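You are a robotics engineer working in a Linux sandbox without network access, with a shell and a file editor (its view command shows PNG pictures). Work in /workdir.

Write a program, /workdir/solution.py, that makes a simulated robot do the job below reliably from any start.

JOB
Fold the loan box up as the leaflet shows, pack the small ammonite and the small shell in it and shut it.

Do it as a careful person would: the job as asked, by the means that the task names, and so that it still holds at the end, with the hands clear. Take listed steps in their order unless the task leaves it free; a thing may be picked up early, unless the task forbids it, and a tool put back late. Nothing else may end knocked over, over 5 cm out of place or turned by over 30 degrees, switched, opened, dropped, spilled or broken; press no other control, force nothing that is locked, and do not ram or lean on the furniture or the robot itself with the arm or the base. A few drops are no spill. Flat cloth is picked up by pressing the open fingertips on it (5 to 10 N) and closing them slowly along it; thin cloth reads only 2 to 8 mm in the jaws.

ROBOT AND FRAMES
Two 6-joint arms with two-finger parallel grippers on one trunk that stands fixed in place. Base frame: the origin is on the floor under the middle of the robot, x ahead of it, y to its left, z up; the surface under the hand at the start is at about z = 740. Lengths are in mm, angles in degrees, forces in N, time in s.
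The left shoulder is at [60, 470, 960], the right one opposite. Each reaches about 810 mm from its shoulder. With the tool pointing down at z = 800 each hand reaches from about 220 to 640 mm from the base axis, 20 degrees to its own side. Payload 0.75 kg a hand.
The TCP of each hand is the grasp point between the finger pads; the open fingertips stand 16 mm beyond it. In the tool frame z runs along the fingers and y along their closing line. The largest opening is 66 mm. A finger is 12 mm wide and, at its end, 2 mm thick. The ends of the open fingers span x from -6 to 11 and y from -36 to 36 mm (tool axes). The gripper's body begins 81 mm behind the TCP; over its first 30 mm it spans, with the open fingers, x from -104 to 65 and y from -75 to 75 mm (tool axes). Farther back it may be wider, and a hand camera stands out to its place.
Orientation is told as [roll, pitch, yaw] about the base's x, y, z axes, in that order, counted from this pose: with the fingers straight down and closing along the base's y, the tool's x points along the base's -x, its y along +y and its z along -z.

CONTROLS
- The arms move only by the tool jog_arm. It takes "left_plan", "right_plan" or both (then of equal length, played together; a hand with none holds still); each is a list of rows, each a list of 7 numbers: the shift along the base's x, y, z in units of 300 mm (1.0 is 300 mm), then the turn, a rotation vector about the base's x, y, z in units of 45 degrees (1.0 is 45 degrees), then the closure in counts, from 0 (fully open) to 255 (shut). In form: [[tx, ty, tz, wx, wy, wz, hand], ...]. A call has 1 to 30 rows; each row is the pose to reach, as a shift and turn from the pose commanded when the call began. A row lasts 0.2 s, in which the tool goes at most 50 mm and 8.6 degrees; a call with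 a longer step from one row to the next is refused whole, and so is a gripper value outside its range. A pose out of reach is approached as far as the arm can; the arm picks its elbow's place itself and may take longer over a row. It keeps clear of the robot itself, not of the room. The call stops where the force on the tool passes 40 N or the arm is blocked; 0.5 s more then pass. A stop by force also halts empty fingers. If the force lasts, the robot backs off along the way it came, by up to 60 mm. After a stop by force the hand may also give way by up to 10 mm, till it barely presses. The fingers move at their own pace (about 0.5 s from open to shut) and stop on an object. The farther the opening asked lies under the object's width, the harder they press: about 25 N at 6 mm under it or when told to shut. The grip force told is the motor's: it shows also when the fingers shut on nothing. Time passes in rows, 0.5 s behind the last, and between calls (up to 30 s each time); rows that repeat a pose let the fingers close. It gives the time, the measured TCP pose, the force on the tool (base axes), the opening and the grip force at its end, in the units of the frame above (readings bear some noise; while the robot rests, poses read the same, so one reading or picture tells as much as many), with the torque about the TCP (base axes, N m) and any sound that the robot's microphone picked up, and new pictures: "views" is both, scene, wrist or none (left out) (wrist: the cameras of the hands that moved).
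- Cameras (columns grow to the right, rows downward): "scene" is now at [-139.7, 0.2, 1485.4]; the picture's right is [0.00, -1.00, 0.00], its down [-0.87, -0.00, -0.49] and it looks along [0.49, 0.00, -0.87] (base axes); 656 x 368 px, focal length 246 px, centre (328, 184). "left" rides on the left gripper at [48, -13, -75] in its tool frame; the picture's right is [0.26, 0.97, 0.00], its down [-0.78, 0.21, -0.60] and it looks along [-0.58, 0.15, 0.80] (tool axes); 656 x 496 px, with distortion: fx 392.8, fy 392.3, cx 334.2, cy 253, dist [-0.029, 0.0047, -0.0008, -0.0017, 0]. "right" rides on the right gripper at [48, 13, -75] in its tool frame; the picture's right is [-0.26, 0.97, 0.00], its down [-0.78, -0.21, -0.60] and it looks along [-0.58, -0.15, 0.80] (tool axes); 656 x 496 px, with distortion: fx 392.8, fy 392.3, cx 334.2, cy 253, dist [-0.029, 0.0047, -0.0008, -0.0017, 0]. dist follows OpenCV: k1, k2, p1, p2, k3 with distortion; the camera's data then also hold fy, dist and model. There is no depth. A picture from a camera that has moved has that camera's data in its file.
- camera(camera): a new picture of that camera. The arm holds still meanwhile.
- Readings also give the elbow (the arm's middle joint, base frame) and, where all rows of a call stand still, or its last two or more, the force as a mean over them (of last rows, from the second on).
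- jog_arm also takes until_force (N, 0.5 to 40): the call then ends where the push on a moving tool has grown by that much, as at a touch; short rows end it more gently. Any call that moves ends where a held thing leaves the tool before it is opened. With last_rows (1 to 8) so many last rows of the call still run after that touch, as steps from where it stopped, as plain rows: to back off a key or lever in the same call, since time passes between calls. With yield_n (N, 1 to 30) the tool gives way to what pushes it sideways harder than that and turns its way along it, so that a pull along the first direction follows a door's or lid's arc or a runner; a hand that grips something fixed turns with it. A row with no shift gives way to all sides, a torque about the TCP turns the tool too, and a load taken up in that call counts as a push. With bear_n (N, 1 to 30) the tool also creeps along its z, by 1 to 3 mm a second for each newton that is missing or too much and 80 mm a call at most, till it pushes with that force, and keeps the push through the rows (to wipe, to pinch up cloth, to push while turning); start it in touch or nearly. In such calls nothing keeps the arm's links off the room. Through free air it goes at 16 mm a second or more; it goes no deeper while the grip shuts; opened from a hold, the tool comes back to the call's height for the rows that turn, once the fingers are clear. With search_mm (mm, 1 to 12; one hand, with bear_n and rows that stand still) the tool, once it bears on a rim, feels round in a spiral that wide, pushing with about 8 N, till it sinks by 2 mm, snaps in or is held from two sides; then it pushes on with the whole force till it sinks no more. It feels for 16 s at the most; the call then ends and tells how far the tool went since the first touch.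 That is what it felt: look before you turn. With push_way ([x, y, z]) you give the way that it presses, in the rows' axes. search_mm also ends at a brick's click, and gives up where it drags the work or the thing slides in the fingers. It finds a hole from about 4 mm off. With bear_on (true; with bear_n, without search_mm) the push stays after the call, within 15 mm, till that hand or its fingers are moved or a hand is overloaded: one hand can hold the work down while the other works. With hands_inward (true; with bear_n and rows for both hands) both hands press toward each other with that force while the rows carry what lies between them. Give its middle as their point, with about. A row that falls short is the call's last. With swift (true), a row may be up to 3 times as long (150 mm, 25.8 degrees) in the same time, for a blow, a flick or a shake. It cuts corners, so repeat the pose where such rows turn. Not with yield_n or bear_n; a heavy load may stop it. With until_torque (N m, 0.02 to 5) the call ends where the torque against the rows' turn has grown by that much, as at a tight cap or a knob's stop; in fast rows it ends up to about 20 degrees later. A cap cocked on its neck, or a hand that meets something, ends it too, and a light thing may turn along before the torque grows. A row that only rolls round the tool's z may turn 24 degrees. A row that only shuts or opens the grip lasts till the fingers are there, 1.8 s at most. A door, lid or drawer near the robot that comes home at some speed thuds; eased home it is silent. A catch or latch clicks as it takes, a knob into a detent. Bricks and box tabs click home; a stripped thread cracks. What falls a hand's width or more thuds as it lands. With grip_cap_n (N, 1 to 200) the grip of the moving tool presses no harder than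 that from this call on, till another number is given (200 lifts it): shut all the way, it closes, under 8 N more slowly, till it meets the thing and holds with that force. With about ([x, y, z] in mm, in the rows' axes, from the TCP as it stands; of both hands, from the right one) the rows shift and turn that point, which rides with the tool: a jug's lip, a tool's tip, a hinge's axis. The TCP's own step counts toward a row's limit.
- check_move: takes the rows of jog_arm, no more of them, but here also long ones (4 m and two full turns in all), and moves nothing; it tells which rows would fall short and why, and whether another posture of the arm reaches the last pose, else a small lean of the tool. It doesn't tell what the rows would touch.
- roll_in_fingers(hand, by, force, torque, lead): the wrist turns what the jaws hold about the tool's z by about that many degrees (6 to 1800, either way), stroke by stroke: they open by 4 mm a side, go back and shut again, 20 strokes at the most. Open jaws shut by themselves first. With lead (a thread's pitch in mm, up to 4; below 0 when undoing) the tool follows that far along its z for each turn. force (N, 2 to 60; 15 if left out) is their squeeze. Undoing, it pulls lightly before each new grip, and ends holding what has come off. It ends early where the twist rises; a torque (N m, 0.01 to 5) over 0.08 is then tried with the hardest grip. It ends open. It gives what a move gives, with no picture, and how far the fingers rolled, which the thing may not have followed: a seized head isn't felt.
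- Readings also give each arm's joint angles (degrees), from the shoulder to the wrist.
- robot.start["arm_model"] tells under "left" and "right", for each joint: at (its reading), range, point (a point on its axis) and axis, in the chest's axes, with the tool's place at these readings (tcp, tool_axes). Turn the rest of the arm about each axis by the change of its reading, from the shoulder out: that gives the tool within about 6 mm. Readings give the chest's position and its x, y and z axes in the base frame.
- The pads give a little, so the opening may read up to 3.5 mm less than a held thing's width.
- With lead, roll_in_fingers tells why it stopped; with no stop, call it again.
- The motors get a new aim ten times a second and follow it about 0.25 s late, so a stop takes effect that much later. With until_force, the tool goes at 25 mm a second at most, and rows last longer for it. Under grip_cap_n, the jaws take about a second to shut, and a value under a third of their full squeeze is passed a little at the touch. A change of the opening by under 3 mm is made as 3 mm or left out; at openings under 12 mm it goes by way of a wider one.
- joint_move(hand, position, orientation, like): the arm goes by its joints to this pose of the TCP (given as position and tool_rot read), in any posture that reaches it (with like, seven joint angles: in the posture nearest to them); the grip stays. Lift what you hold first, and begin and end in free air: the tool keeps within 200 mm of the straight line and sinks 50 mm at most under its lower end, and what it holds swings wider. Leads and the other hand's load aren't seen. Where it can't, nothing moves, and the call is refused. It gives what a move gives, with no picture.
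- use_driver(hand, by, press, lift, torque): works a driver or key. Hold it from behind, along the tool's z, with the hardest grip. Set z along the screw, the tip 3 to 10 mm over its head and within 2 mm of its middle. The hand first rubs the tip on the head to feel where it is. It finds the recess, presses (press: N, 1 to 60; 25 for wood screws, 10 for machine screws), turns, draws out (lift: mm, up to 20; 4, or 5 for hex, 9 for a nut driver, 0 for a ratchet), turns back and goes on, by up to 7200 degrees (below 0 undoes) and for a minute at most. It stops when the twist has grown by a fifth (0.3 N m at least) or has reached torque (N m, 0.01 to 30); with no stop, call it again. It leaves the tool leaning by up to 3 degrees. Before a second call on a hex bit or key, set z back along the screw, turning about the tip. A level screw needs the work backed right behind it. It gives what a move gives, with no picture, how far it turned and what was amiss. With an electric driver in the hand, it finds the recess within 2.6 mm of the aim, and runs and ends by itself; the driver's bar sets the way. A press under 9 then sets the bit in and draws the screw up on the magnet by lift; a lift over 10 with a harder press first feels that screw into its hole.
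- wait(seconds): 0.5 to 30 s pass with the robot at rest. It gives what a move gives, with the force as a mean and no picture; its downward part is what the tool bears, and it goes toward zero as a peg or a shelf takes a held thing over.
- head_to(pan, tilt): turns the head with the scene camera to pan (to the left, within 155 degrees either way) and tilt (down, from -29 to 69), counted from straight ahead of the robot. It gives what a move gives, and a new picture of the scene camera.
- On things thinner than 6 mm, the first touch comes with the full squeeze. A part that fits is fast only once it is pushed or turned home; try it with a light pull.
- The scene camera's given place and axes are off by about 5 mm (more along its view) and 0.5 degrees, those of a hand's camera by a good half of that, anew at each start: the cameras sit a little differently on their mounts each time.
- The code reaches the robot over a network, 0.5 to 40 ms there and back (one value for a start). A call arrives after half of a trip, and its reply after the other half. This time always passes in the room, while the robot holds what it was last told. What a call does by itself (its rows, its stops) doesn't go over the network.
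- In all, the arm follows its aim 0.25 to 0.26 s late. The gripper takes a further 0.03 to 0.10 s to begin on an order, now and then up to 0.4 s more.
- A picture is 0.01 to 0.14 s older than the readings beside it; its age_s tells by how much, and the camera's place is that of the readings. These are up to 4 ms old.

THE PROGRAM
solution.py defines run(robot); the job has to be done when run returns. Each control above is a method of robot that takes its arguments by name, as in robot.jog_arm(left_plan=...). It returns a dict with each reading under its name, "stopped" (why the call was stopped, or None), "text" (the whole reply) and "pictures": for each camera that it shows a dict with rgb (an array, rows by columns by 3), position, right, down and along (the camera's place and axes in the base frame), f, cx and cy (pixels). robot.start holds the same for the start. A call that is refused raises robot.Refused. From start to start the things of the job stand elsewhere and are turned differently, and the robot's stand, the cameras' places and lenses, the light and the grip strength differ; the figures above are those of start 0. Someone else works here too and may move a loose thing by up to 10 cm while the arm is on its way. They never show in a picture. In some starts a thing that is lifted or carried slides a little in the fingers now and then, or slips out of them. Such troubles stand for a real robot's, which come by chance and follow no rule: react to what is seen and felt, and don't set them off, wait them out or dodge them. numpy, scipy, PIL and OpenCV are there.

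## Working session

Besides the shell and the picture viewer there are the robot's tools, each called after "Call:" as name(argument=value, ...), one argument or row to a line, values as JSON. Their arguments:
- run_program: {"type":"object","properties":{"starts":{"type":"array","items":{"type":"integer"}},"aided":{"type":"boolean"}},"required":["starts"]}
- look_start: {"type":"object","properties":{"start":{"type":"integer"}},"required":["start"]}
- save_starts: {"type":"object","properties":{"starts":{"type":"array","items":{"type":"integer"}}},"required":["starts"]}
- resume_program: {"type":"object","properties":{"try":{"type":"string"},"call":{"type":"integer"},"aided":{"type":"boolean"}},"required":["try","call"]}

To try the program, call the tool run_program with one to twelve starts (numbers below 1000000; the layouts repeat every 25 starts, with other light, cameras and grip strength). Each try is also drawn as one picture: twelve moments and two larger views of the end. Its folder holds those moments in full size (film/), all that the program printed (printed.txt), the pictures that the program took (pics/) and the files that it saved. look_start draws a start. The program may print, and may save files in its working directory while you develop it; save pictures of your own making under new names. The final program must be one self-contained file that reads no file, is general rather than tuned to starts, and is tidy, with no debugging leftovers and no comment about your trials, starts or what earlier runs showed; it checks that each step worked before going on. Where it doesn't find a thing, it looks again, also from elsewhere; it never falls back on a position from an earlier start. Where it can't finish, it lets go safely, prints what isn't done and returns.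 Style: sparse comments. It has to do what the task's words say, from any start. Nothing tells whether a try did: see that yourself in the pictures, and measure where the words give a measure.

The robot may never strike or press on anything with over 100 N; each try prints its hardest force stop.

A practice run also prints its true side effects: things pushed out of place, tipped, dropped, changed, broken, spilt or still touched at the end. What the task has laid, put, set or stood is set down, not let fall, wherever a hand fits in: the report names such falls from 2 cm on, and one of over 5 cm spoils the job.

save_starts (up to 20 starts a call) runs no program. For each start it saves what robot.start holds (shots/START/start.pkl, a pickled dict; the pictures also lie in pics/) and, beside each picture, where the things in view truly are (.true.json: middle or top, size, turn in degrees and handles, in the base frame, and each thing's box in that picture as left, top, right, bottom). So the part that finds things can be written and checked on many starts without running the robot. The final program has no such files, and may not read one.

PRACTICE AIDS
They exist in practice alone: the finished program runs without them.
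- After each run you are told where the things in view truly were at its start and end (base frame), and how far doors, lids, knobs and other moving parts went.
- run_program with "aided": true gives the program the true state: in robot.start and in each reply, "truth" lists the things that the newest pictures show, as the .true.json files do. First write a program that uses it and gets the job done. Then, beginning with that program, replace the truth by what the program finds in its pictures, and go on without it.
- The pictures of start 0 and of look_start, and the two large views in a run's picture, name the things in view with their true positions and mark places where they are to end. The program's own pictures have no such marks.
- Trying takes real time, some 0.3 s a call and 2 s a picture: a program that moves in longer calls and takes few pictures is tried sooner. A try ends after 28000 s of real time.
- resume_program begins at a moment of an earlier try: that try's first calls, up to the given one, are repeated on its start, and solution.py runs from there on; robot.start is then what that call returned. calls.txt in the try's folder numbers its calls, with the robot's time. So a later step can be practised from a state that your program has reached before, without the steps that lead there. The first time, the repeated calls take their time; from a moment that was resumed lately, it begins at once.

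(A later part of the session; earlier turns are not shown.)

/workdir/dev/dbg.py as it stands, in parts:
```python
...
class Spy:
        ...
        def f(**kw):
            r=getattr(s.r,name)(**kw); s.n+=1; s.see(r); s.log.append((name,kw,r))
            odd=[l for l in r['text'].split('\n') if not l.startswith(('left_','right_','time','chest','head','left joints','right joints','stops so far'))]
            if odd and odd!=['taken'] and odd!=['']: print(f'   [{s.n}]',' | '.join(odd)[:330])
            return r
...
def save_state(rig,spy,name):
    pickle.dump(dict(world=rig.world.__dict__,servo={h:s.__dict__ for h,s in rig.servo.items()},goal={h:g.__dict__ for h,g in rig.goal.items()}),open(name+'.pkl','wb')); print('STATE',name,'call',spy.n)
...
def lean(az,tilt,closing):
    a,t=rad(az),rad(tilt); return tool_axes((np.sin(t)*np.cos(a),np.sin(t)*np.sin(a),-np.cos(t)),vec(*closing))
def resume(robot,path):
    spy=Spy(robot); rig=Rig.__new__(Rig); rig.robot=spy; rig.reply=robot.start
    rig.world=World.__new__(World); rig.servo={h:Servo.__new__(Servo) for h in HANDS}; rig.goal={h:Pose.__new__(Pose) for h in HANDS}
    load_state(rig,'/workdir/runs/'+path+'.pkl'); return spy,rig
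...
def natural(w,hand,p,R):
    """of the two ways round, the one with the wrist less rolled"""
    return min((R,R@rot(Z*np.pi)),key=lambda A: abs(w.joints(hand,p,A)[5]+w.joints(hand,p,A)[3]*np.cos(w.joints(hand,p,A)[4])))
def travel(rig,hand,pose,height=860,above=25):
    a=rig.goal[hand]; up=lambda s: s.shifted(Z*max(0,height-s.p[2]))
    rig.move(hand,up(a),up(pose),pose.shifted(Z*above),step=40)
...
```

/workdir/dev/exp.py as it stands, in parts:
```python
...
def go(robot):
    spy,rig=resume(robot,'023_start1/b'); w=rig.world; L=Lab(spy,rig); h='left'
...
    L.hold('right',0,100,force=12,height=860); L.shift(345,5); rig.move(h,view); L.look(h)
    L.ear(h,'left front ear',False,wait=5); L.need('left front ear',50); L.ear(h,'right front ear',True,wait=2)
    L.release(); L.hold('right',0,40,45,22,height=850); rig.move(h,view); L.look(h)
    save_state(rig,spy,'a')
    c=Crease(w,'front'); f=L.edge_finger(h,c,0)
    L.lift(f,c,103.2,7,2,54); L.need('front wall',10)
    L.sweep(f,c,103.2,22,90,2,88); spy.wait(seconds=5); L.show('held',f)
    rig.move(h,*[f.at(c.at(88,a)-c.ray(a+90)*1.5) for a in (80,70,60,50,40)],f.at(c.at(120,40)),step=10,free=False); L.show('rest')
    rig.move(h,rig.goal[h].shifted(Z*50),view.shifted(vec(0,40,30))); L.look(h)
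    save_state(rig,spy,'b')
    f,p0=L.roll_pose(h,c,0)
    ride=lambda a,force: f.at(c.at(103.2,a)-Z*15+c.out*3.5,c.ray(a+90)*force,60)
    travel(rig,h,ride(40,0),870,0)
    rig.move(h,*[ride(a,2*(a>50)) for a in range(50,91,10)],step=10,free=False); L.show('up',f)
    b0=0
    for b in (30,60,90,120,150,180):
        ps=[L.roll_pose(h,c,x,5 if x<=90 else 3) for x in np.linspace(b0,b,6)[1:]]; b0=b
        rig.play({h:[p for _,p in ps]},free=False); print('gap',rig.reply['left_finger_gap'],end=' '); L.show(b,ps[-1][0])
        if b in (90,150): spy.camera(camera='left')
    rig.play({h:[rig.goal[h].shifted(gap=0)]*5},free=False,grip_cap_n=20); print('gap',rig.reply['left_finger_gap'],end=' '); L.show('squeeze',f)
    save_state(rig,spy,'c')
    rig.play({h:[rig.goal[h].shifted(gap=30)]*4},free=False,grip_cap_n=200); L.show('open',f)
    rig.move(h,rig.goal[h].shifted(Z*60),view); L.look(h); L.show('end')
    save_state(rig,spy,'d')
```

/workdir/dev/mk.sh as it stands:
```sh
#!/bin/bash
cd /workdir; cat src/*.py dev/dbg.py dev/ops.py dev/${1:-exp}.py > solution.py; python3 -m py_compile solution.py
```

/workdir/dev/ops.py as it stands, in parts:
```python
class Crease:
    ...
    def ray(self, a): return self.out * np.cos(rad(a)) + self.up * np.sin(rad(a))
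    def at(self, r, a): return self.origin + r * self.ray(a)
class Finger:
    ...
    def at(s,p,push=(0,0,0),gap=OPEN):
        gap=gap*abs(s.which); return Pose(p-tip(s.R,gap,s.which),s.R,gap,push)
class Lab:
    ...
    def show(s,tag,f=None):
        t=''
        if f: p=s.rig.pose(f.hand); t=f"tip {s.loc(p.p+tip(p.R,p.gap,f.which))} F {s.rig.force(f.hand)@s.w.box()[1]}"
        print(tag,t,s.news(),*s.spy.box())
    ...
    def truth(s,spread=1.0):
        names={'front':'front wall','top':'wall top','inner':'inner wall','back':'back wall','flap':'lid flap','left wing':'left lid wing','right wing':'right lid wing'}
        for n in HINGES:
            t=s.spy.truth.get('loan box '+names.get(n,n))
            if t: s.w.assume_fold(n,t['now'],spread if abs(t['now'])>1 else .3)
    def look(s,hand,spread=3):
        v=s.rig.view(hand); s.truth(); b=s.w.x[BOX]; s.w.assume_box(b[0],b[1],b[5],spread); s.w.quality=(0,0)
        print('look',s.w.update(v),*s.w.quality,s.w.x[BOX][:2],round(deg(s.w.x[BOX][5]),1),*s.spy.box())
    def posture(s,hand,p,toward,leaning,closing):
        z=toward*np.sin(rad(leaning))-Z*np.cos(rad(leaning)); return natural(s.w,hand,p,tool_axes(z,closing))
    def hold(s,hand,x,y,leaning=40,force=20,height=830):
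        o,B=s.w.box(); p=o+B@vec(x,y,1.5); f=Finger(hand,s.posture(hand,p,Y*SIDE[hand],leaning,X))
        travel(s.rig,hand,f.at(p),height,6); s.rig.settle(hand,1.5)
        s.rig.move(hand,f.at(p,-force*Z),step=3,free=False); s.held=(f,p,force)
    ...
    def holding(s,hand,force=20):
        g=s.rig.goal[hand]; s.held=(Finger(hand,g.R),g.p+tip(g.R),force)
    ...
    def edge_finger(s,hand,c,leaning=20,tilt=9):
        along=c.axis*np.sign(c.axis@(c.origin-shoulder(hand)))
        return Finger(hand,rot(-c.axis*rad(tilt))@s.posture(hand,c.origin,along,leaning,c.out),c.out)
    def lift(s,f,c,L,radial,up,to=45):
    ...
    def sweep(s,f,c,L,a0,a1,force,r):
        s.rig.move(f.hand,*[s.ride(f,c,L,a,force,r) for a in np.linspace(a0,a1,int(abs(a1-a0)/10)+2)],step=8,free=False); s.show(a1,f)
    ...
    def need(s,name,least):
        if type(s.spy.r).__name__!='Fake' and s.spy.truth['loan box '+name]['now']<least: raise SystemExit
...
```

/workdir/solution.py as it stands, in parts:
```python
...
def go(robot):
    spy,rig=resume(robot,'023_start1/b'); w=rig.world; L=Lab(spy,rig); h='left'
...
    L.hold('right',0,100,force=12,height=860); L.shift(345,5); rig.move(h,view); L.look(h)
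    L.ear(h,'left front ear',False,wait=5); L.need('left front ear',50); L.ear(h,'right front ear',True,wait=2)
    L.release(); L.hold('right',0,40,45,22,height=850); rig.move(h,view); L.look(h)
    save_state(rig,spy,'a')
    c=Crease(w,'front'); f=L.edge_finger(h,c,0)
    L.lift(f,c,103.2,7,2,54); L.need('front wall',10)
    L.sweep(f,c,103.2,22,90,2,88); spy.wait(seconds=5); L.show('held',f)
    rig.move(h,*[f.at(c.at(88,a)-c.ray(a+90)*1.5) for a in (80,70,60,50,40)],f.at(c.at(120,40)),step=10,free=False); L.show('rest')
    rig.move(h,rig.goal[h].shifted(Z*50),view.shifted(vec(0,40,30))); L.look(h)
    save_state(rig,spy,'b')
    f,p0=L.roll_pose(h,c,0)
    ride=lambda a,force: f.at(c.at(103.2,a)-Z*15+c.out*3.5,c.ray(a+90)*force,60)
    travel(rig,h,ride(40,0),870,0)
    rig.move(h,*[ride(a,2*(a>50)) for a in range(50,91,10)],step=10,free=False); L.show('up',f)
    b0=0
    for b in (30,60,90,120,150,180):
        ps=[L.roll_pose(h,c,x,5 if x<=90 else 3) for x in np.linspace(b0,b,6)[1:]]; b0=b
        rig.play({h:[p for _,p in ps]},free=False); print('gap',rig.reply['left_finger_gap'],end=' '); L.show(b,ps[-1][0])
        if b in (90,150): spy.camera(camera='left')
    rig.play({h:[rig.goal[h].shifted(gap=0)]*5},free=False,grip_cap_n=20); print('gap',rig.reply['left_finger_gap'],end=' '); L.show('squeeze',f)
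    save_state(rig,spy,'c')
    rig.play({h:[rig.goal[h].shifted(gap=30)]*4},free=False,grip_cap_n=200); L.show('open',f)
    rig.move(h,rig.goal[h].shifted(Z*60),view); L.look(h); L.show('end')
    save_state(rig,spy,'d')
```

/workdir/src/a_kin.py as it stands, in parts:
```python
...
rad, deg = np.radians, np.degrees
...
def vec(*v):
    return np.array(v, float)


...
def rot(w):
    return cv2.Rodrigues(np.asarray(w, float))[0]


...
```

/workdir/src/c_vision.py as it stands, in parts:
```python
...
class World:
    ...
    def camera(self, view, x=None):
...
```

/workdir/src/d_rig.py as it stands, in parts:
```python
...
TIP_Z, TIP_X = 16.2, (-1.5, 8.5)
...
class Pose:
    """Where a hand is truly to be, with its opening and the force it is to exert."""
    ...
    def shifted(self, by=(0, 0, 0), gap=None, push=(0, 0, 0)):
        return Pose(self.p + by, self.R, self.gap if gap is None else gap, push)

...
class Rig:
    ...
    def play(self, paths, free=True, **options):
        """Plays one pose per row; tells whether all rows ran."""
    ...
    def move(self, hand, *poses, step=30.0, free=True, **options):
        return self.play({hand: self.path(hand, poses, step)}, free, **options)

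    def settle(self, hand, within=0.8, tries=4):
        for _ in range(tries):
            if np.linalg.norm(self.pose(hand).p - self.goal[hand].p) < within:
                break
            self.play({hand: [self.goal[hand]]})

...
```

Call:
resume_program(
  try="023_start1",
  call=150,
  aided=true,
)

```text
start 1: the program ran to its end; ended at 446 s after 42 calls; force stops 0; side effects: loan box is still touched; picture: runs/025_start1/film.png
truly, at the start (base frame, mm): loan box middle [360.0, -92.0, 741.0], turned -170.0 degrees; small ammonite middle [420.0, 243.0, 751.0], turned -99.0 degrees; loan box inside top [360.0, -94.0, 743.0], turned -170.0 degrees; small shell middle [359.0, 117.0, 751.0], turned 174.0 degrees; loan box right side middle [255.0, -110.0, 741.0], turned to -0.0 degrees (shut 90.0, open 0.0); loan box back wall middle [376.0, -184.0, 741.0], turned to -0.0 degrees (shut 90.0, open 0.0); loan box front wall middle [343.0, 1.0, 741.0], turned to -0.0 degrees (shut 90.0, open 0.0); loan box right back ear middle [271.0, -202.0, 741.0], turned to 0.0 degrees (shut 90.0, open 0.0); loan box wall top middle [339.0, 28.0, 741.0], turned to -0.0 degrees (shut 90.0, open 0.0); loan box right front ear middle [239.0, -17.0, 741.0], turned to -0.0 degrees (shut 90.0, open 0.0); loan box left side middle [464.0, -73.0, 741.0], turned to -0.0 degrees (shut 90.0, open 0.0); loan box inner wall middle [334.0, 55.0, 741.0], turned to 0.0 degrees (shut 90.0, open 0.0); loan box left back ear middle [480.0, -165.0, 741.0], turned to 0.0 degrees (shut 90.0, open 0.0); loan box left front ear middle [448.0, 20.0, 741.0], turned to -0.0 degrees (shut 90.0, open 0.0); loan box lid middle [391.0, -271.0, 741.0], turned to 0.0 degrees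 (shut 90.0, open 0.0); loan box right lid wing middle [298.0, -291.0, 741.0], turned to 0.0 degrees (shut 90.0, open 0.0)
truly, at the end (base frame, mm): loan box middle [368.0, -4.0, 741.0], turned -177.0 degrees; small ammonite middle [430.0, 320.0, 751.0], turned -99.0 degrees; loan box inside top [368.0, -5.0, 743.0], turned -177.0 degrees; small shell middle [332.0, 300.0, 751.0], turned 176.0 degrees; loan box inner wall middle [360.0, 145.0, 742.0], turned to -0.1 degrees (shut 90.0, open 0.0); loan box wall top middle [361.0, 118.0, 742.0], turned to -0.4 degrees (shut 90.0, open 0.0); loan box back wall middle [373.0, -97.0, 742.0], turned to 0.0 degrees (shut 90.0, open 0.0); loan box right back ear middle [315.0, -73.0, 769.0], turned to 88.3 degrees (shut 90.0, open 0.0); loan box front wall middle [363.0, 90.0, 742.0], turned to 0.4 degrees (shut 90.0, open 0.0); loan box left back ear middle [432.0, -67.0, 772.0], turned to 88.3 degrees (shut 90.0, open 0.0); loan box right side middle [284.0, -8.0, 766.0], turned to 84.2 degrees (shut 90.0, open 0.0); loan box left side middle [455.0, 1.0, 765.0], turned to 76.3 degrees (shut 90.0, open 0.0); loan box right front ear middle [309.0, 62.0, 769.0], turned to 83.7 degrees (shut 90.0, open 0.0); loan box left front ear middle [423.0, 67.0, 772.0], turned to 86.9 degrees (shut 90.0, open 0.0); loan box lid middle [378.0, -186.0, 742.0], turned to -0.0 degrees (shut 90.0, open 0.0); loan box right lid wing middle [283.0, -194.0, 742.0], turned to 0.1 degrees (shut 90.0, open 0.0)
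truly, parts that move: loan box right side turns from 90 (shut) to 0 (open) degrees: -0 at the start, -0 to 84.7 on the way, 84.2 at the end; loan box back wall turns from 90 (shut) to 0 (open) degrees: -0 at the start, -0.4 to 0.5 on the way, 0 at the end; loan box front wall turns from 90 (shut) to 0 (open) degrees: -0 at the start, -0 to 0.4 on the way, 0.4 at the end; loan box right back ear turns from 90 (shut) to 0 (open) degrees: 0 at the start, 0 to 88.4 on the way, 88.3 at the end; loan box wall top turns from 90 (shut) to 0 (open) degrees: -0 at the start, -0.4 to -0 on the way, -0.4 at the end; loan box right front ear turns from 90 (shut) to 0 (open) degrees: -0 at the start, -0.5 to 149.7 on the way, 83.7 at the end; loan box left side turns from 90 (shut) to 0 (open) degrees: -0 at the start, -0 to 84.2 on the way, 76.3 at the end; loan box inner wall turns from 90 (shut) to 0 (open) degrees: 0 at the start, -0.1 to 0.1 on the way, -0.1 at the end
shifted tip [-0.1 99.7  1.8] F [ 0.3  1.4 16.3] rback ear=88 lback ear=88 rside=84 lside=76 [366.0, -6.0, 742.0] -177.0 0
look True 310 457 [366.9  -7.7] 182.9 [366.0, -6.0, 742.0] -177.0 0
q6 [-46, 110]
gap 2.2 grip tip [ -85.  -100.7   24.8] F [ 1.4 -1.9  1. ] lside=84 lfront ear=-1 [366.0, -6.0, 742.0] -177.0 0
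gap 2.2 90 tip [-51.7 -65.1  28.3] F [ 4.2 -4.2 -0.4] lfront ear=90 [366.0, -6.0, 742.0] -177.0 0
gap 2.2 150 tip [-66.9 -35.9  27.2] F [ 4.9 -6.1  0.4] lside=83 lfront ear=149 [366.0, -6.0, 742.0] -177.0 0
rest  lside=76 lfront ear=87 [366.0, -6.0, 741.0] -177.0 0
q6 [159, 9]
gap 1.9 grip tip [  83.6 -100.8   22.9] F [-0.4  0.2  3.3] rside=85 [366.0, -6.0, 741.0] -177.0 0
gap 2.2 90 tip [ 51.1 -65.6  27.6] F [ 1.7 -2.5 -0.2] rside=84 rfront ear=89 [366.0, -6.0, 742.0] -177.0 1
gap 2.2 150 tip [ 66.9 -35.5  25. ] F [ 2.1 -3.4 -0.3] rfront ear=150 [366.0, -6.0, 742.0] -177.0 0
rest  rfront ear=84 [366.0, -6.0, 741.0] -177.0 0
look True 242 393 [367.8  -7.5] 182.8 [367.0, -5.0, 741.0] -177.0 0
STATE a call 33
in tip [  -0.5 -174.3   -1.3] F [ 2.8 -9.1  8.5]  [367.0, -4.0, 741.0] -177.0 0
arc tip [   6.9 -123.7   79.6] F [ 1.8 -4.1  0.4]  [368.0, -4.0, 741.0] -177.0 0
beside tip [  -0.1 -185.1    5. ] F [-0.6  0.9  1.2]  [368.0, -4.0, 741.0] -177.0 0
FAILED
```

```bash
cd /workdir && python3 - <<'EOF'
s=open('dev/exp.py').read()
a=s.index("    L.hold('right',0,100"); b=s.index("    c=Crease(w,'front')")
s=s[:a]+"    L.holding('right',22)\n"+s[b:]
s=s.replace("023_start1/b","025_start1/a").replace("L.lift(f,c,103.2,7,2,54)","L.lift(f,c,104.5,13,2,54)")
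open('dev/exp.py','w').write(s)
EOF
dev/mk.sh && python3 dev/fake.py 2>&1 | tail -1
```

```text
STATE d call 28
```

Call:
resume_program(
  try="025_start1",
  call=183,
  aided=true,
)

```text
start 1: the program ran to its end; ended at 445 s after 7 calls; force stops 0; side effects: loan box is still touched; picture: runs/026_start1/film.png
truly, at the start (base frame, mm): loan box middle [360.0, -92.0, 741.0], turned -170.0 degrees; small ammonite middle [420.0, 243.0, 751.0], turned -99.0 degrees; loan box inside top [360.0, -94.0, 743.0], turned -170.0 degrees; small shell middle [359.0, 117.0, 751.0], turned 174.0 degrees; loan box right side middle [255.0, -110.0, 741.0], turned to -0.0 degrees (shut 90.0, open 0.0); loan box back wall middle [376.0, -184.0, 741.0], turned to -0.0 degrees (shut 90.0, open 0.0); loan box front wall middle [343.0, 1.0, 741.0], turned to -0.0 degrees (shut 90.0, open 0.0); loan box right back ear middle [271.0, -202.0, 741.0], turned to 0.0 degrees (shut 90.0, open 0.0); loan box wall top middle [339.0, 28.0, 741.0], turned to -0.0 degrees (shut 90.0, open 0.0); loan box right front ear middle [239.0, -17.0, 741.0], turned to -0.0 degrees (shut 90.0, open 0.0); loan box left side middle [464.0, -73.0, 741.0], turned to -0.0 degrees (shut 90.0, open 0.0); loan box inner wall middle [334.0, 55.0, 741.0], turned to 0.0 degrees (shut 90.0, open 0.0); loan box left back ear middle [480.0, -165.0, 741.0], turned to 0.0 degrees (shut 90.0, open 0.0); loan box left front ear middle [448.0, 20.0, 741.0], turned to -0.0 degrees (shut 90.0, open 0.0); loan box lid middle [391.0, -271.0, 741.0], turned to 0.0 degrees (shut 90.0, open 0.0); loan box right lid wing middle [298.0, -291.0, 741.0], turned to 0.0 degrees (shut 90.0, open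 0.0)
truly, at the end (base frame, mm): loan box middle [368.0, -4.0, 741.0], turned -177.0 degrees; small ammonite middle [430.0, 320.0, 751.0], turned -99.0 degrees; loan box inside top [368.0, -6.0, 743.0], turned -177.0 degrees; small shell middle [332.0, 300.0, 751.0], turned 176.0 degrees; loan box inner wall middle [360.0, 145.0, 742.0], turned to -0.2 degrees (shut 90.0, open 0.0); loan box wall top middle [361.0, 118.0, 742.0], turned to -0.2 degrees (shut 90.0, open 0.0); loan box back wall middle [373.0, -98.0, 742.0], turned to 0.0 degrees (shut 90.0, open 0.0); loan box right back ear middle [315.0, -73.0, 769.0], turned to 88.3 degrees (shut 90.0, open 0.0); loan box front wall middle [363.0, 90.0, 742.0], turned to 0.7 degrees (shut 90.0, open 0.0); loan box left back ear middle [432.0, -67.0, 772.0], turned to 88.3 degrees (shut 90.0, open 0.0); loan box right side middle [284.0, -8.0, 766.0], turned to 84.2 degrees (shut 90.0, open 0.0); loan box left side middle [455.0, 1.0, 765.0], turned to 76.3 degrees (shut 90.0, open 0.0); loan box left front ear middle [423.0, 66.0, 772.0], turned to 86.9 degrees (shut 90.0, open 0.0); loan box right front ear middle [309.0, 62.0, 769.0], turned to 83.7 degrees (shut 90.0, open 0.0); loan box lid middle [377.0, -186.0, 742.0], turned to -0.0 degrees (shut 90.0, open 0.0); loan box right lid wing middle [282.0, -194.0, 742.0], turned to 0.1 degrees (shut 90.0, open 0.0)
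truly, parts that move: loan box right side turns from 90 (shut) to 0 (open) degrees: -0 at the start, -0 to 84.7 on the way, 84.2 at the end; loan box back wall turns from 90 (shut) to 0 (open) degrees: -0 at the start, -0.4 to 0.5 on the way, 0 at the end; loan box front wall turns from 90 (shut) to 0 (open) degrees: -0 at the start, -0 to 0.7 on the way, 0.7 at the end; loan box right back ear turns from 90 (shut) to 0 (open) degrees: 0 at the start, 0 to 88.4 on the way, 88.3 at the end; loan box wall top turns from 90 (shut) to 0 (open) degrees: -0 at the start, -0.2 to -0 on the way, -0.2 at the end; loan box right front ear turns from 90 (shut) to 0 (open) degrees: -0 at the start, -0.5 to 149.7 on the way, 83.7 at the end; loan box left side turns from 90 (shut) to 0 (open) degrees: -0 at the start, -0 to 84.2 on the way, 76.3 at the end; loan box inner wall turns from 90 (shut) to 0 (open) degrees: 0 at the start, -0.2 to 0.1 on the way, -0.2 at the end
in tip [  -1.3 -172.2   -1. ] F [ 2.5 -6.5  3.2] rback ear=88 lback ear=88 rside=84 lside=76 rfront ear=84 lfront ear=87 [367.0, -5.0, 741.0] -177.0 0
arc tip [  11.5 -121.5   75.3] F [ 1.9 -2.2 -0.4] front wall=1 [368.0, -4.0, 741.0] -177.0 0
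beside tip [  -0.7 -185.4    5.3] F [0.4 0.1 2.1]  [368.0, -4.0, 741.0] -177.0 0
FAILED
```

```bash
cd /workdir && cp dev/exp.py dev/exp_roll.py && cat > dev/exp.py <<'EOF'
def run(robot):
    spy,rig=resume(robot,'025_start1/a'); w=rig.world; L=Lab(spy,rig); h='left'; L.holding('right',22)
    c=Crease(w,'front'); f=L.edge_finger(h,c,0); Ln=103.2
    e=lambda a,push,dz,lift=0,r=Ln: f.at(c.at(r,a)+Z*dz,lift*c.ray(a+90)-push*c.ray(a))
    for radial,step in ((12,2),(8,2)):
        travel(rig,h,f.at(c.at(Ln+8,0)+Z*4),830,0); rig.settle(h)
        rig.play({h:[e(0,0,-3,r=Ln+6)]*2+[e(0,4,-3)]*2},free=False); L.show('in',f)
        rig.play({h:[e(0,radial*.7,-3),e(0,radial,-3)]},free=False); L.show('push',f)
        for a in (1,2,4,6,9,12,16,20):
            rig.play({h:[e(a,radial,-1,2*a/20)]},free=False); L.show(a,f)
            if a in (4,12) and radial==12: spy.camera(camera='left')
        if spy.truth['loan box front wall']['now']>5: break
        rig.move(h,e(20,0,0),e(15,0,0,r=Ln+15))
EOF
dev/mk.sh && python3 dev/fake.py 2>&1 | tail -1
```

```text
20 tip [  49.4 -122.2  222.9] F [ 0.4 -0.3 -0.2]  [360.0, -92.0, 741.0] -170.0 0
```

Call:
resume_program(
  try="025_start1",
  call=183,
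  aided=true,
)

```text
start 1: the program ran to its end; ended at 442 s after 14 calls; force stops 0; side effects: loan box is still touched; loan box inner is still touched; picture: runs/027_start1/film.png
truly, at the start (base frame, mm): loan box middle [360.0, -92.0, 741.0], turned -170.0 degrees; small ammonite middle [420.0, 243.0, 751.0], turned -99.0 degrees; loan box inside top [360.0, -94.0, 743.0], turned -170.0 degrees; small shell middle [359.0, 117.0, 751.0], turned 174.0 degrees; loan box right side middle [255.0, -110.0, 741.0], turned to -0.0 degrees (shut 90.0, open 0.0); loan box back wall middle [376.0, -184.0, 741.0], turned to -0.0 degrees (shut 90.0, open 0.0); loan box front wall middle [343.0, 1.0, 741.0], turned to -0.0 degrees (shut 90.0, open 0.0); loan box right back ear middle [271.0, -202.0, 741.0], turned to 0.0 degrees (shut 90.0, open 0.0); loan box wall top middle [339.0, 28.0, 741.0], turned to -0.0 degrees (shut 90.0, open 0.0); loan box right front ear middle [239.0, -17.0, 741.0], turned to -0.0 degrees (shut 90.0, open 0.0); loan box left side middle [464.0, -73.0, 741.0], turned to -0.0 degrees (shut 90.0, open 0.0); loan box inner wall middle [334.0, 55.0, 741.0], turned to 0.0 degrees (shut 90.0, open 0.0); loan box left back ear middle [480.0, -165.0, 741.0], turned to 0.0 degrees (shut 90.0, open 0.0); loan box left front ear middle [448.0, 20.0, 741.0], turned to -0.0 degrees (shut 90.0, open 0.0); loan box lid middle [391.0, -271.0, 741.0], turned to 0.0 degrees (shut 90.0, open 0.0); loan box right lid wing middle [298.0, -291.0, 741.0], turned to 0.0 degrees (shut 90.0, open 0.0)
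truly, at the end (base frame, mm): loan box middle [368.0, -5.0, 741.0], turned -177.0 degrees; small ammonite middle [430.0, 320.0, 751.0], turned -99.0 degrees; loan box inside top [368.0, -7.0, 743.0], turned -177.0 degrees; small shell middle [332.0, 300.0, 751.0], turned 176.0 degrees; loan box inner wall middle [360.0, 139.0, 766.0], turned to 11.4 degrees (shut 90.0, open 0.0); loan box wall top middle [362.0, 115.0, 751.0], turned to 12.3 degrees (shut 90.0, open 0.0); loan box back wall middle [373.0, -99.0, 742.0], turned to 0.0 degrees (shut 90.0, open 0.0); loan box right back ear middle [315.0, -74.0, 769.0], turned to 88.3 degrees (shut 90.0, open 0.0); loan box left back ear middle [432.0, -68.0, 772.0], turned to 88.3 degrees (shut 90.0, open 0.0); loan box front wall middle [363.0, 88.0, 746.0], turned to 9.9 degrees (shut 90.0, open 0.0); loan box right side middle [284.0, -9.0, 766.0], turned to 84.2 degrees (shut 90.0, open 0.0); loan box left side middle [455.0, 0.0, 765.0], turned to 76.3 degrees (shut 90.0, open 0.0); loan box lid middle [377.0, -187.0, 742.0], turned to -0.0 degrees (shut 90.0, open 0.0); loan box right lid wing middle [282.0, -195.0, 742.0], turned to 0.1 degrees (shut 90.0, open 0.0); loan box lid flap middle [382.0, -271.0, 742.0], turned to 0.1 degrees (shut 90.0, open 0.0); box leaflet middle [750.0, -147.0, 873.0], turned -88.0 degrees
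truly, parts that move: loan box right side turns from 90 (shut) to 0 (open) degrees: -0 at the start, -0 to 84.2 on the way, 84.2 at the end; loan box back wall turns from 90 (shut) to 0 (open) degrees: -0 at the start, -0 to -0 on the way, 0 at the end; loan box front wall turns from 90 (shut) to 0 (open) degrees: -0 at the start, -0 to 9.9 on the way, 9.9 at the end; loan box right back ear turns from 90 (shut) to 0 (open) degrees: 0 at the start, 0 to 88.3 on the way, 88.3 at the end; loan box wall top turns from 90 (shut) to 0 (open) degrees: -0 at the start, -0 to 12.3 on the way, 12.3 at the end; loan box right front ear turns from 90 (shut) to 0 (open) degrees: -0 at the start, -0 to 83.7 on the way, 83.7 at the end; loan box left side turns from 90 (shut) to 0 (open) degrees: -0 at the start, -0 to 76.3 on the way, 76.3 at the end; loan box inner wall turns from 90 (shut) to 0 (open) degrees: 0 at the start, 0 to 11.4 on the way, 11.4 at the end
in tip [  -1.1 -171.9   -1.1] F [ 1.9 -6.1  3.2] rback ear=88 lback ear=88 rside=84 lside=76 rfront ear=84 lfront ear=87 [367.0, -5.0, 741.0] -177.0 0
push tip [  -1.4 -171.6   -1.1] F [  2.9 -15.8   3.8]  [367.0, -5.0, 741.0] -177.0 0
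1 tip [  -1.3 -172.    -0.5] F [  0.8 -13.7  -1.8]  [367.0, -5.0, 741.0] -177.0 0
2 tip [  -1.4 -171.8    0.1] F [ -0.9 -12.8  -3.3] front wall=1 [368.0, -5.0, 741.0] -177.0 0
4 tip [  -1.6 -171.4    4.1] F [ -0.4 -13.   -2. ] front wall=3 [368.0, -5.0, 741.0] -177.0 0
6 tip [  -1.5 -170.8    9. ] F [ -0.6 -12.5  -0.9] inner wall=3 wall top=3 [368.0, -5.0, 741.0] -177.0 0
9 tip [  -1.7 -170.    14.9] F [  0.5 -10.7   0.5] inner wall=6 wall top=6 [368.0, -5.0, 741.0] -177.0 0
12 tip [  -1.7 -168.4   20.9] F [  1.4 -10.7  -1.1] inner wall=8 wall top=8 front wall=5 [368.0, -5.0, 741.0] -177.0 0
16 tip [  -1.7 -166.    27.9] F [-0.5 -9.2 -0.2] inner wall=10 wall top=10 front wall=7 [368.0, -5.0, 741.0] -177.0 0
20 tip [  -1.6 -163.2   35.8] F [-1.3 -8.3 -0.3] inner wall=11 wall top=12 front wall=10 [368.0, -5.0, 741.0] -177.0 0
```

```bash
cd /workdir && python3 - <<'EOF'
s=open('dev/exp_roll.py').read()
s=s.replace("L.lift(f,c,104.5,13,2,54); L.need('front wall',10)","c2=Crease(w,'front'); c2.origin=c.at(52.4,0); L.lift(f,c2,50.8,16,4,54); L.need('inner wall',3)")
s=s.replace("L.sweep(f,c,103.2,22,90,2,88);","L.sweep(f,c,101,7,30,2.5,86); L.sweep(f,c,101,30,60,2.5,86); L.sweep(f,c,101,60,92,2.5,86);")
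open('dev/exp.py','w').write(s)
EOF
dev/mk.sh && python3 dev/fake.py 2>&1 | tail -1
```

```text
STATE d call 30
```

Call:
resume_program(
  try="025_start1",
  call=183,
  aided=true,
)

```text
start 1: the program ran to its end; ended at 488 s after 27 calls; force stops 0; side effects: loan box is still touched; picture: runs/028_start1/film.png
truly, at the start (base frame, mm): loan box middle [360.0, -92.0, 741.0], turned -170.0 degrees; small ammonite middle [420.0, 243.0, 751.0], turned -99.0 degrees; loan box inside top [360.0, -94.0, 743.0], turned -170.0 degrees; small shell middle [359.0, 117.0, 751.0], turned 174.0 degrees; loan box right side middle [255.0, -110.0, 741.0], turned to -0.0 degrees (shut 90.0, open 0.0); loan box back wall middle [376.0, -184.0, 741.0], turned to -0.0 degrees (shut 90.0, open 0.0); loan box front wall middle [343.0, 1.0, 741.0], turned to -0.0 degrees (shut 90.0, open 0.0); loan box right back ear middle [271.0, -202.0, 741.0], turned to 0.0 degrees (shut 90.0, open 0.0); loan box wall top middle [339.0, 28.0, 741.0], turned to -0.0 degrees (shut 90.0, open 0.0); loan box right front ear middle [239.0, -17.0, 741.0], turned to -0.0 degrees (shut 90.0, open 0.0); loan box left side middle [464.0, -73.0, 741.0], turned to -0.0 degrees (shut 90.0, open 0.0); loan box inner wall middle [334.0, 55.0, 741.0], turned to 0.0 degrees (shut 90.0, open 0.0); loan box left back ear middle [480.0, -165.0, 741.0], turned to 0.0 degrees (shut 90.0, open 0.0); loan box left front ear middle [448.0, 20.0, 741.0], turned to -0.0 degrees (shut 90.0, open 0.0); loan box lid middle [391.0, -271.0, 741.0], turned to 0.0 degrees (shut 90.0, open 0.0); loan box right lid wing middle [298.0, -291.0, 741.0], turned to 0.0 degrees (shut 90.0, open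 0.0)
truly, at the end (base frame, mm): loan box middle [368.0, -4.0, 741.0], turned -177.0 degrees; small ammonite middle [430.0, 320.0, 751.0], turned -99.0 degrees; loan box inside top [369.0, -6.0, 743.0], turned -177.0 degrees; small shell middle [332.0, 300.0, 751.0], turned 176.0 degrees; loan box back wall middle [374.0, -98.0, 742.0], turned to 0.0 degrees (shut 90.0, open 0.0); loan box right back ear middle [316.0, -74.0, 769.0], turned to 88.3 degrees (shut 90.0, open 0.0); loan box left back ear middle [433.0, -67.0, 772.0], turned to 88.3 degrees (shut 90.0, open 0.0); loan box inner wall middle [363.0, 86.0, 806.0], turned to 65.9 degrees (shut 90.0, open 0.0); loan box right side middle [285.0, -9.0, 766.0], turned to 83.9 degrees (shut 90.0, open 0.0); loan box wall top middle [363.0, 97.0, 783.0], turned to 4.2 degrees (shut 90.0, open 0.0); loan box left side middle [456.0, 1.0, 765.0], turned to 76.3 degrees (shut 90.0, open 0.0); loan box front wall middle [364.0, 80.0, 761.0], turned to 51.6 degrees (shut 90.0, open 0.0); loan box lid middle [379.0, -186.0, 742.0], turned to -0.0 degrees (shut 90.0, open 0.0); loan box right lid wing middle [284.0, -195.0, 742.0], turned to 0.1 degrees (shut 90.0, open 0.0); loan box left lid wing middle [474.0, -184.0, 742.0], turned to 0.1 degrees (shut 90.0, open 0.0); loan box lid flap middle [383.0, -270.0, 742.0], turned to 0.1 degrees (shut 90.0, open 0.0)
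truly, parts that move: loan box right side turns from 90 (shut) to 0 (open) degrees: -0 at the start, -0 to 84.2 on the way, 83.9 at the end; loan box back wall turns from 90 (shut) to 0 (open) degrees: -0 at the start, -0 to -0 on the way, 0 at the end; loan box front wall turns from 90 (shut) to 0 (open) degrees: -0 at the start, -0 to 91.3 on the way, 51.6 at the end; loan box right back ear turns from 90 (shut) to 0 (open) degrees: 0 at the start, 0 to 88.3 on the way, 88.3 at the end; loan box wall top turns from 90 (shut) to 0 (open) degrees: -0 at the start, -0 to 15.1 on the way, 4.2 at the end; loan box right front ear turns from 90 (shut) to 0 (open) degrees: -0 at the start, -0 to 97.6 on the way, 94.2 at the end; loan box left side turns from 90 (shut) to 0 (open) degrees: -0 at the start, -0 to 83.8 on the way, 76.3 at the end; loan box inner wall turns from 90 (shut) to 0 (open) degrees: 0 at the start, 0 to 116.6 on the way, 65.9 at the end
in tip [  -1.8 -171.9   -1. ] F [ 2.4 -7.2  5.4] rback ear=88 lback ear=88 rside=84 lside=76 rfront ear=84 lfront ear=87 [367.0, -5.0, 741.0] -177.0 0
arc tip [  -2.3 -155.1   37.6] F [  0.9 -13.9   9.8] inner wall=36 wall top=15 [368.0, -5.0, 741.0] -177.0 0
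beside tip [  -2.  -185.1    5.5] F [-1.3  0.6  1.9] inner wall=13 wall top=1 [368.0, -4.0, 741.0] -177.0 0
30 tip [  -0.6 -155.2   36.6] F [ 0.8 -4.2 -0.8] inner wall=31 wall top=12 front wall=6 [368.0, -4.0, 741.0] -177.0 0
60 tip [  -0.9 -117.5   75.1] F [ 1.8 -6.5  1.2] inner wall=35 wall top=15 front wall=36 [368.0, -4.0, 741.0] -177.0 0
92 tip [ -1.4 -65.9  88.8] F [ 1.8 -4.8  3.3] rside=83 rfront ear=87 inner wall=32 wall top=14 front wall=74 [368.0, -4.0, 741.0] -177.0 0
held tip [ -1.4 -65.9  88.8] F [ 1.8 -4.8  3.3] inner wall=28 wall top=12 front wall=77 [368.0, -4.0, 741.0] -177.0 0
rest  rfront ear=84 inner wall=16 wall top=4 front wall=41 [368.0, -4.0, 741.0] -177.0 0
look False 216 404 [367.8  -7.5] 182.8 [368.0, -4.0, 741.0] -177.0 0
STATE b call 13
up tip [  0.6 -71.5  89.1] F [ 2.1 -3.5 -0.1] rside=82 rfront ear=88 inner wall=20 wall top=7 front wall=80 [368.0, -4.0, 741.0] -177.0 0
gap 59.8 30 tip [  2.  -48.5  85.1] F [ 2.2 -4.3  1.7] rfront ear=91 lfront ear=92 inner wall=26 wall top=11 front wall=91 [368.0, -4.0, 741.0] -177.0 0
gap 51.5 60 tip [  2.  -38.9  72. ] F [ 2.1 -5.6  5.1] lside=77 rfront ear=98 lfront ear=94 inner wall=46 wall top=15 [368.0, -4.0, 741.0] -177.0 0
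gap 42.5 90 tip [  1.  -33.8  56.1] F [ 4.4 -5.6  8.6] lside=78 rfront ear=94 lfront ear=92 inner wall=79 wall top=11 [368.0, -4.0, 741.0] -177.0 0
gap 38.4 120 tip [  0.1 -32.7  47.8] F [ 6.6 -9.8 16.6] lside=80 inner wall=92 [368.0, -4.0, 741.0] -177.0 0
gap 34.4 150 tip [  0.1 -35.6  39.8] F [ 6.3 -7.7 18.4] lside=81 inner wall=105 wall top=13 [368.0, -4.0, 741.0] -177.0 0
gap 27.0 180 tip [  0.2 -43.6  39.2] F [ 3.1 -0.2 13.8] rside=83 lside=83 inner wall=112 front wall=90 [368.0, -4.0, 741.0] -177.0 0
gap 23.9 squeeze tip [  0.  -46.2  38.6] F [ 3.5 -5.  12.4] rside=84 lside=84 inner wall=117 wall top=14 [368.0, -4.0, 741.0] -177.0 0
STATE c call 24
open tip [ -0.7 -41.   35.9] F [-0.2  0.6  4.3] inner wall=116 wall top=12 [368.0, -4.0, 741.0] -177.0 0
look False 133 257 [367.8  -7.5] 182.8 [368.0, -4.0, 741.0] -177.0 0
end  lside=76 inner wall=66 wall top=4 front wall=52 [368.0, -4.0, 741.0] -177.0 0
STATE d call 27
```

```bash
cd /workdir && cat > dev/exp.py <<'EOF'
def run(robot):
    spy,rig=resume(robot,'028_start1/b'); w=rig.world; L=Lab(spy,rig); h='left'; L.holding('right',22)
    view=Pose((345,130,870),natural(w,'left',vec(345,130,870),lean(-85,0,X)))
    c=Crease(w,'front'); R0=L.posture(h,c.origin,X,0,c.out); f=Finger(h,R0)
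    def pinch(a,t,gap=0,back=0):
        R=rot(c.axis*rad(a+t-90))@R0
        return Pose(c.at(49.1,a)+c.ray(a+t)*(2+back)-R@vec(3.5,0,TIP_Z),R,gap)
    rig.move(h,pinch(43,12,40,70)); rig.move(h,pinch(43,12,40,0),step=12); rig.settle(h)
    rig.play({h:[pinch(43,12)]*6},free=False,grip_cap_n=25); print('gap',rig.reply['left_finger_gap'],end=' '); L.show('grip',f)
    for (a0,t0),(a1,t1) in (((43,12),(50,35)),((50,35),(50,70))):
        rig.play({h:[pinch(a0+(a1-a0)*k,t0+(t1-t0)*k) for k in np.linspace(0,1,8)[1:]]},free=False); print('gap',rig.reply['left_finger_gap'],end=' '); L.show(t1,f)
    spy.wait(seconds=4)
    rig.play({h:[pinch(50,t) for t in (62,54,46,38)]+[pinch(50,38,30)]*3+[pinch(50,38,30,b) for b in (20,40,60,75)]},free=False,grip_cap_n=200); L.show('rest',f)
    rig.move(h,view.shifted(vec(0,40,30))); L.look(h); save_state(rig,spy,'a')
    def roof(a,beta,force=0,tilt=25,gap=60,rho=34):
        top=min(beta*.8,90); way=lambda b: c.ray(a+b)
        p=c.at(49.1,a)+6.7*way(top)+rho*way(beta)-1.5*way(beta+90)
        return Finger(h,rot(-c.axis*rad(tilt))@R0,-c.out).at(p,way(beta+90)*force,gap)
    f=Finger(h,R0,-c.out)
    travel(rig,h,roof(40,35),870,0)
    rig.move(h,*[roof(a,50,2) for a in range(50,91,10)],step=10,free=False); L.show('up',f)
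    rig.move(h,*[roof(90,b,3.5,gap=50) for b in (60,70,80,90)],step=10,free=False); L.show('roof',f); spy.camera(camera='left')
    def down(z,tilt,gap,force=4,u=None): return Finger(h,rot(-c.axis*rad(tilt))@R0,c.out).at(c.origin+c.out*3+Z*(z-gap*np.sin(rad(tilt))),-Z*force,gap)
    for z,tilt,gap in ((44,20,43),(36,12,38),(28,5,35),(20,0,34)):
        rig.move(h,down(z,tilt,gap),step=5,free=False); print('gap',rig.reply['left_finger_gap'],end=' '); L.show(z,f)
    spy.camera(camera='left')
    for gap in (24,14,0):
        rig.play({h:[down(18,0,max(gap,9),3).shifted(gap=gap,push=-3*Z)]*4},free=False); print('gap',rig.reply['left_finger_gap'],end=' '); L.show('squeeze',f)
    save_state(rig,spy,'c')
    rig.play({h:[rig.goal[h].shifted(gap=30)]*4},free=False); L.show('open',f)
    rig.move(h,rig.goal[h].shifted(Z*60),view); L.look(h); L.show('end')
    save_state(rig,spy,'d')
EOF
dev/mk.sh && python3 dev/fake.py 2>&1 | tail -1
```

```text
STATE d call 28
```

Call:
resume_program(
  try="028_start1",
  call=196,
  aided=true,
)

```text
start 1: the program ran to its end; ended at 514 s after 28 calls; force stops 0; side effects: loan box is still touched; picture: runs/029_start1/film.png
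truly, at the start (base frame, mm): loan box middle [360.0, -92.0, 741.0], turned -170.0 degrees; small ammonite middle [420.0, 243.0, 751.0], turned -99.0 degrees; loan box inside top [360.0, -94.0, 743.0], turned -170.0 degrees; small shell middle [359.0, 117.0, 751.0], turned 174.0 degrees; loan box right side middle [255.0, -110.0, 741.0], turned to -0.0 degrees (shut 90.0, open 0.0); loan box back wall middle [376.0, -184.0, 741.0], turned to -0.0 degrees (shut 90.0, open 0.0); loan box front wall middle [343.0, 1.0, 741.0], turned to -0.0 degrees (shut 90.0, open 0.0); loan box right back ear middle [271.0, -202.0, 741.0], turned to 0.0 degrees (shut 90.0, open 0.0); loan box wall top middle [339.0, 28.0, 741.0], turned to -0.0 degrees (shut 90.0, open 0.0); loan box right front ear middle [239.0, -17.0, 741.0], turned to -0.0 degrees (shut 90.0, open 0.0); loan box left side middle [464.0, -73.0, 741.0], turned to -0.0 degrees (shut 90.0, open 0.0); loan box inner wall middle [334.0, 55.0, 741.0], turned to 0.0 degrees (shut 90.0, open 0.0); loan box left back ear middle [480.0, -165.0, 741.0], turned to 0.0 degrees (shut 90.0, open 0.0); loan box left front ear middle [448.0, 20.0, 741.0], turned to -0.0 degrees (shut 90.0, open 0.0); loan box lid middle [391.0, -271.0, 741.0], turned to 0.0 degrees (shut 90.0, open 0.0); loan box right lid wing middle [298.0, -291.0, 741.0], turned to 0.0 degrees (shut 90.0, open 0.0)
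truly, at the end (base frame, mm): loan box middle [369.0, -4.0, 741.0], turned -177.0 degrees; small ammonite middle [430.0, 320.0, 751.0], turned -99.0 degrees; loan box inside top [369.0, -6.0, 743.0], turned -177.0 degrees; small shell middle [332.0, 300.0, 751.0], turned 176.0 degrees; loan box back wall middle [374.0, -98.0, 742.0], turned to 0.0 degrees (shut 90.0, open 0.0); loan box right back ear middle [313.0, -74.0, 771.0], turned to 88.2 degrees (shut 90.0, open 0.0); loan box left back ear middle [433.0, -67.0, 772.0], turned to 88.3 degrees (shut 90.0, open 0.0); loan box inner wall middle [364.0, 84.0, 812.0], turned to 16.2 degrees (shut 90.0, open 0.0); loan box wall top middle [363.0, 92.0, 786.0], turned to 35.0 degrees (shut 90.0, open 0.0); loan box right side middle [282.0, -9.0, 766.0], turned to 78.8 degrees (shut 90.0, open 0.0); loan box left side middle [456.0, 1.0, 765.0], turned to 76.3 degrees (shut 90.0, open 0.0); loan box front wall middle [364.0, 79.0, 762.0], turned to 56.7 degrees (shut 90.0, open 0.0); loan box lid middle [379.0, -186.0, 742.0], turned to -0.0 degrees (shut 90.0, open 0.0); loan box right lid wing middle [284.0, -194.0, 742.0], turned to 0.1 degrees (shut 90.0, open 0.0); loan box left lid wing middle [474.0, -184.0, 742.0], turned to 0.1 degrees (shut 90.0, open 0.0); loan box lid flap middle [384.0, -270.0, 742.0], turned to 0.1 degrees (shut 90.0, open 0.0)
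truly, parts that move: loan box right side turns from 90 (shut) to 0 (open) degrees: -0 at the start, -0 to 84.2 on the way, 78.8 at the end; loan box back wall turns from 90 (shut) to 0 (open) degrees: -0 at the start, -0 to -0 on the way, 0 at the end; loan box front wall turns from 90 (shut) to 0 (open) degrees: -0 at the start, -0 to 100.3 on the way, 56.7 at the end; loan box right back ear turns from 90 (shut) to 0 (open) degrees: 0 at the start, 0 to 88.3 on the way, 88.2 at the end; loan box wall top turns from 90 (shut) to 0 (open) degrees: -0 at the start, -0 to 69.8 on the way, 35 at the end; loan box right front ear turns from 90 (shut) to 0 (open) degrees: -0 at the start, -0 to 130.3 on the way, 130.3 at the end; loan box left side turns from 90 (shut) to 0 (open) degrees: -0 at the start, -0 to 77.5 on the way, 76.3 at the end; loan box inner wall turns from 90 (shut) to 0 (open) degrees: 0 at the start, 0 to 36.4 on the way, 16.2 at the end
gap 2.2 grip tip [  -0.7 -105.7   37.1] F [ 1.  -1.1  0.6] rback ear=88 lback ear=88 rside=83 lside=76 inner wall=10 rfront ear=84 lfront ear=87 front wall=46 wall top=3 [368.0, -4.0, 741.0] -177.0 0
gap 2.5 35 tip [ -1.1 -99.1  43.2] F [ 1.2 -1.7  2.7] inner wall=16 front wall=55 wall top=16 [368.0, -4.0, 741.0] -177.0 0
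gap 2.8 70 tip [ -0.8 -97.4  43.8] F [ 2.  -4.   4.6] inner wall=19 front wall=56 wall top=47 [368.0, -4.0, 741.0] -177.0 0
rest tip [   0.6 -103.   113.7] F [-0.4  0.2 -2.9] inner wall=14 front wall=42 wall top=25 [368.0, -4.0, 741.0] -177.0 0
look True 211 350 [368.6  -6.9] 183.1 [368.0, -4.0, 741.0] -177.0 0
STATE a call 13
up tip [ -1.5 -41.7  73.4] F [ 2.7 -4.5  4.8] inner wall=16 front wall=58 wall top=27 [368.0, -4.0, 741.0] -177.0 0
roof tip [  0.1 -17.1  76.7] F [ 8.1 -5.9 25.7] rside=81 lside=78 inner wall=14 rfront ear=130 lfront ear=111 front wall=94 wall top=50 [368.0, -4.0, 741.0] -177.0 0
gap 44.0 44 tip [  0.1 -17.3  70.6] F [ 6.  -6.8 25.3] rside=80 lside=77 inner wall=13 lfront ear=123 front wall=96 wall top=57 [368.0, -4.0, 741.0] -177.0 0
gap 36.3 36 tip [ -0.4 -19.7  61.8] F [ 5.1 -2.6 24.1] rside=76 lside=74 inner wall=10 lfront ear=137 front wall=100 wall top=59 [368.0, -4.0, 741.0] -177.0 0
gap 36.6 28 tip [ -0.3 -18.5  58.5] F [ 5.2 -4.3 26. ] rside=74 inner wall=19 lfront ear=138 wall top=52 [368.0, -4.0, 741.0] -177.0 0
gap 33.2 20 tip [ -0.3 -18.5  56.7] F [ 7.4 -7.8 30.3] lside=75 inner wall=31 lfront ear=140 wall top=44 [368.0, -4.0, 741.0] -177.0 0
gap 25.7 squeeze tip [  0.3 -20.7  56.6] F [ 1.2  6.8 23.7] rside=75 inner wall=26 lfront ear=141 wall top=49 [368.0, -4.0, 741.0] -177.0 0
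gap 13.0 squeeze tip [  0.1 -31.   55.1] F [-0.7  7.1 22.3] lside=76 inner wall=22 lfront ear=142 front wall=99 wall top=54 [368.0, -4.0, 741.0] -177.0 0
gap 0.0 squeeze tip [ -0.5 -40.7  54.2] F [-2.4  6.8 23. ] rside=76 lside=77 inner wall=21 lfront ear=143 wall top=55 [368.0, -4.0, 741.0] -177.0 0
STATE c call 25
open tip [  0.1 -26.5  57.4] F [ 0.9  5.8 22.1] rside=77 inner wall=23 lfront ear=130 front wall=82 wall top=70 [368.0, -4.0, 741.0] -177.0 0
look False 120 263 [368.6  -6.9] 183.1 [369.0, -4.0, 741.0] -177.0 0
end  rside=79 lside=76 inner wall=16 lfront ear=87 front wall=57 wall top=35 [369.0, -4.0, 741.0] -177.0 0
STATE d call 28
```

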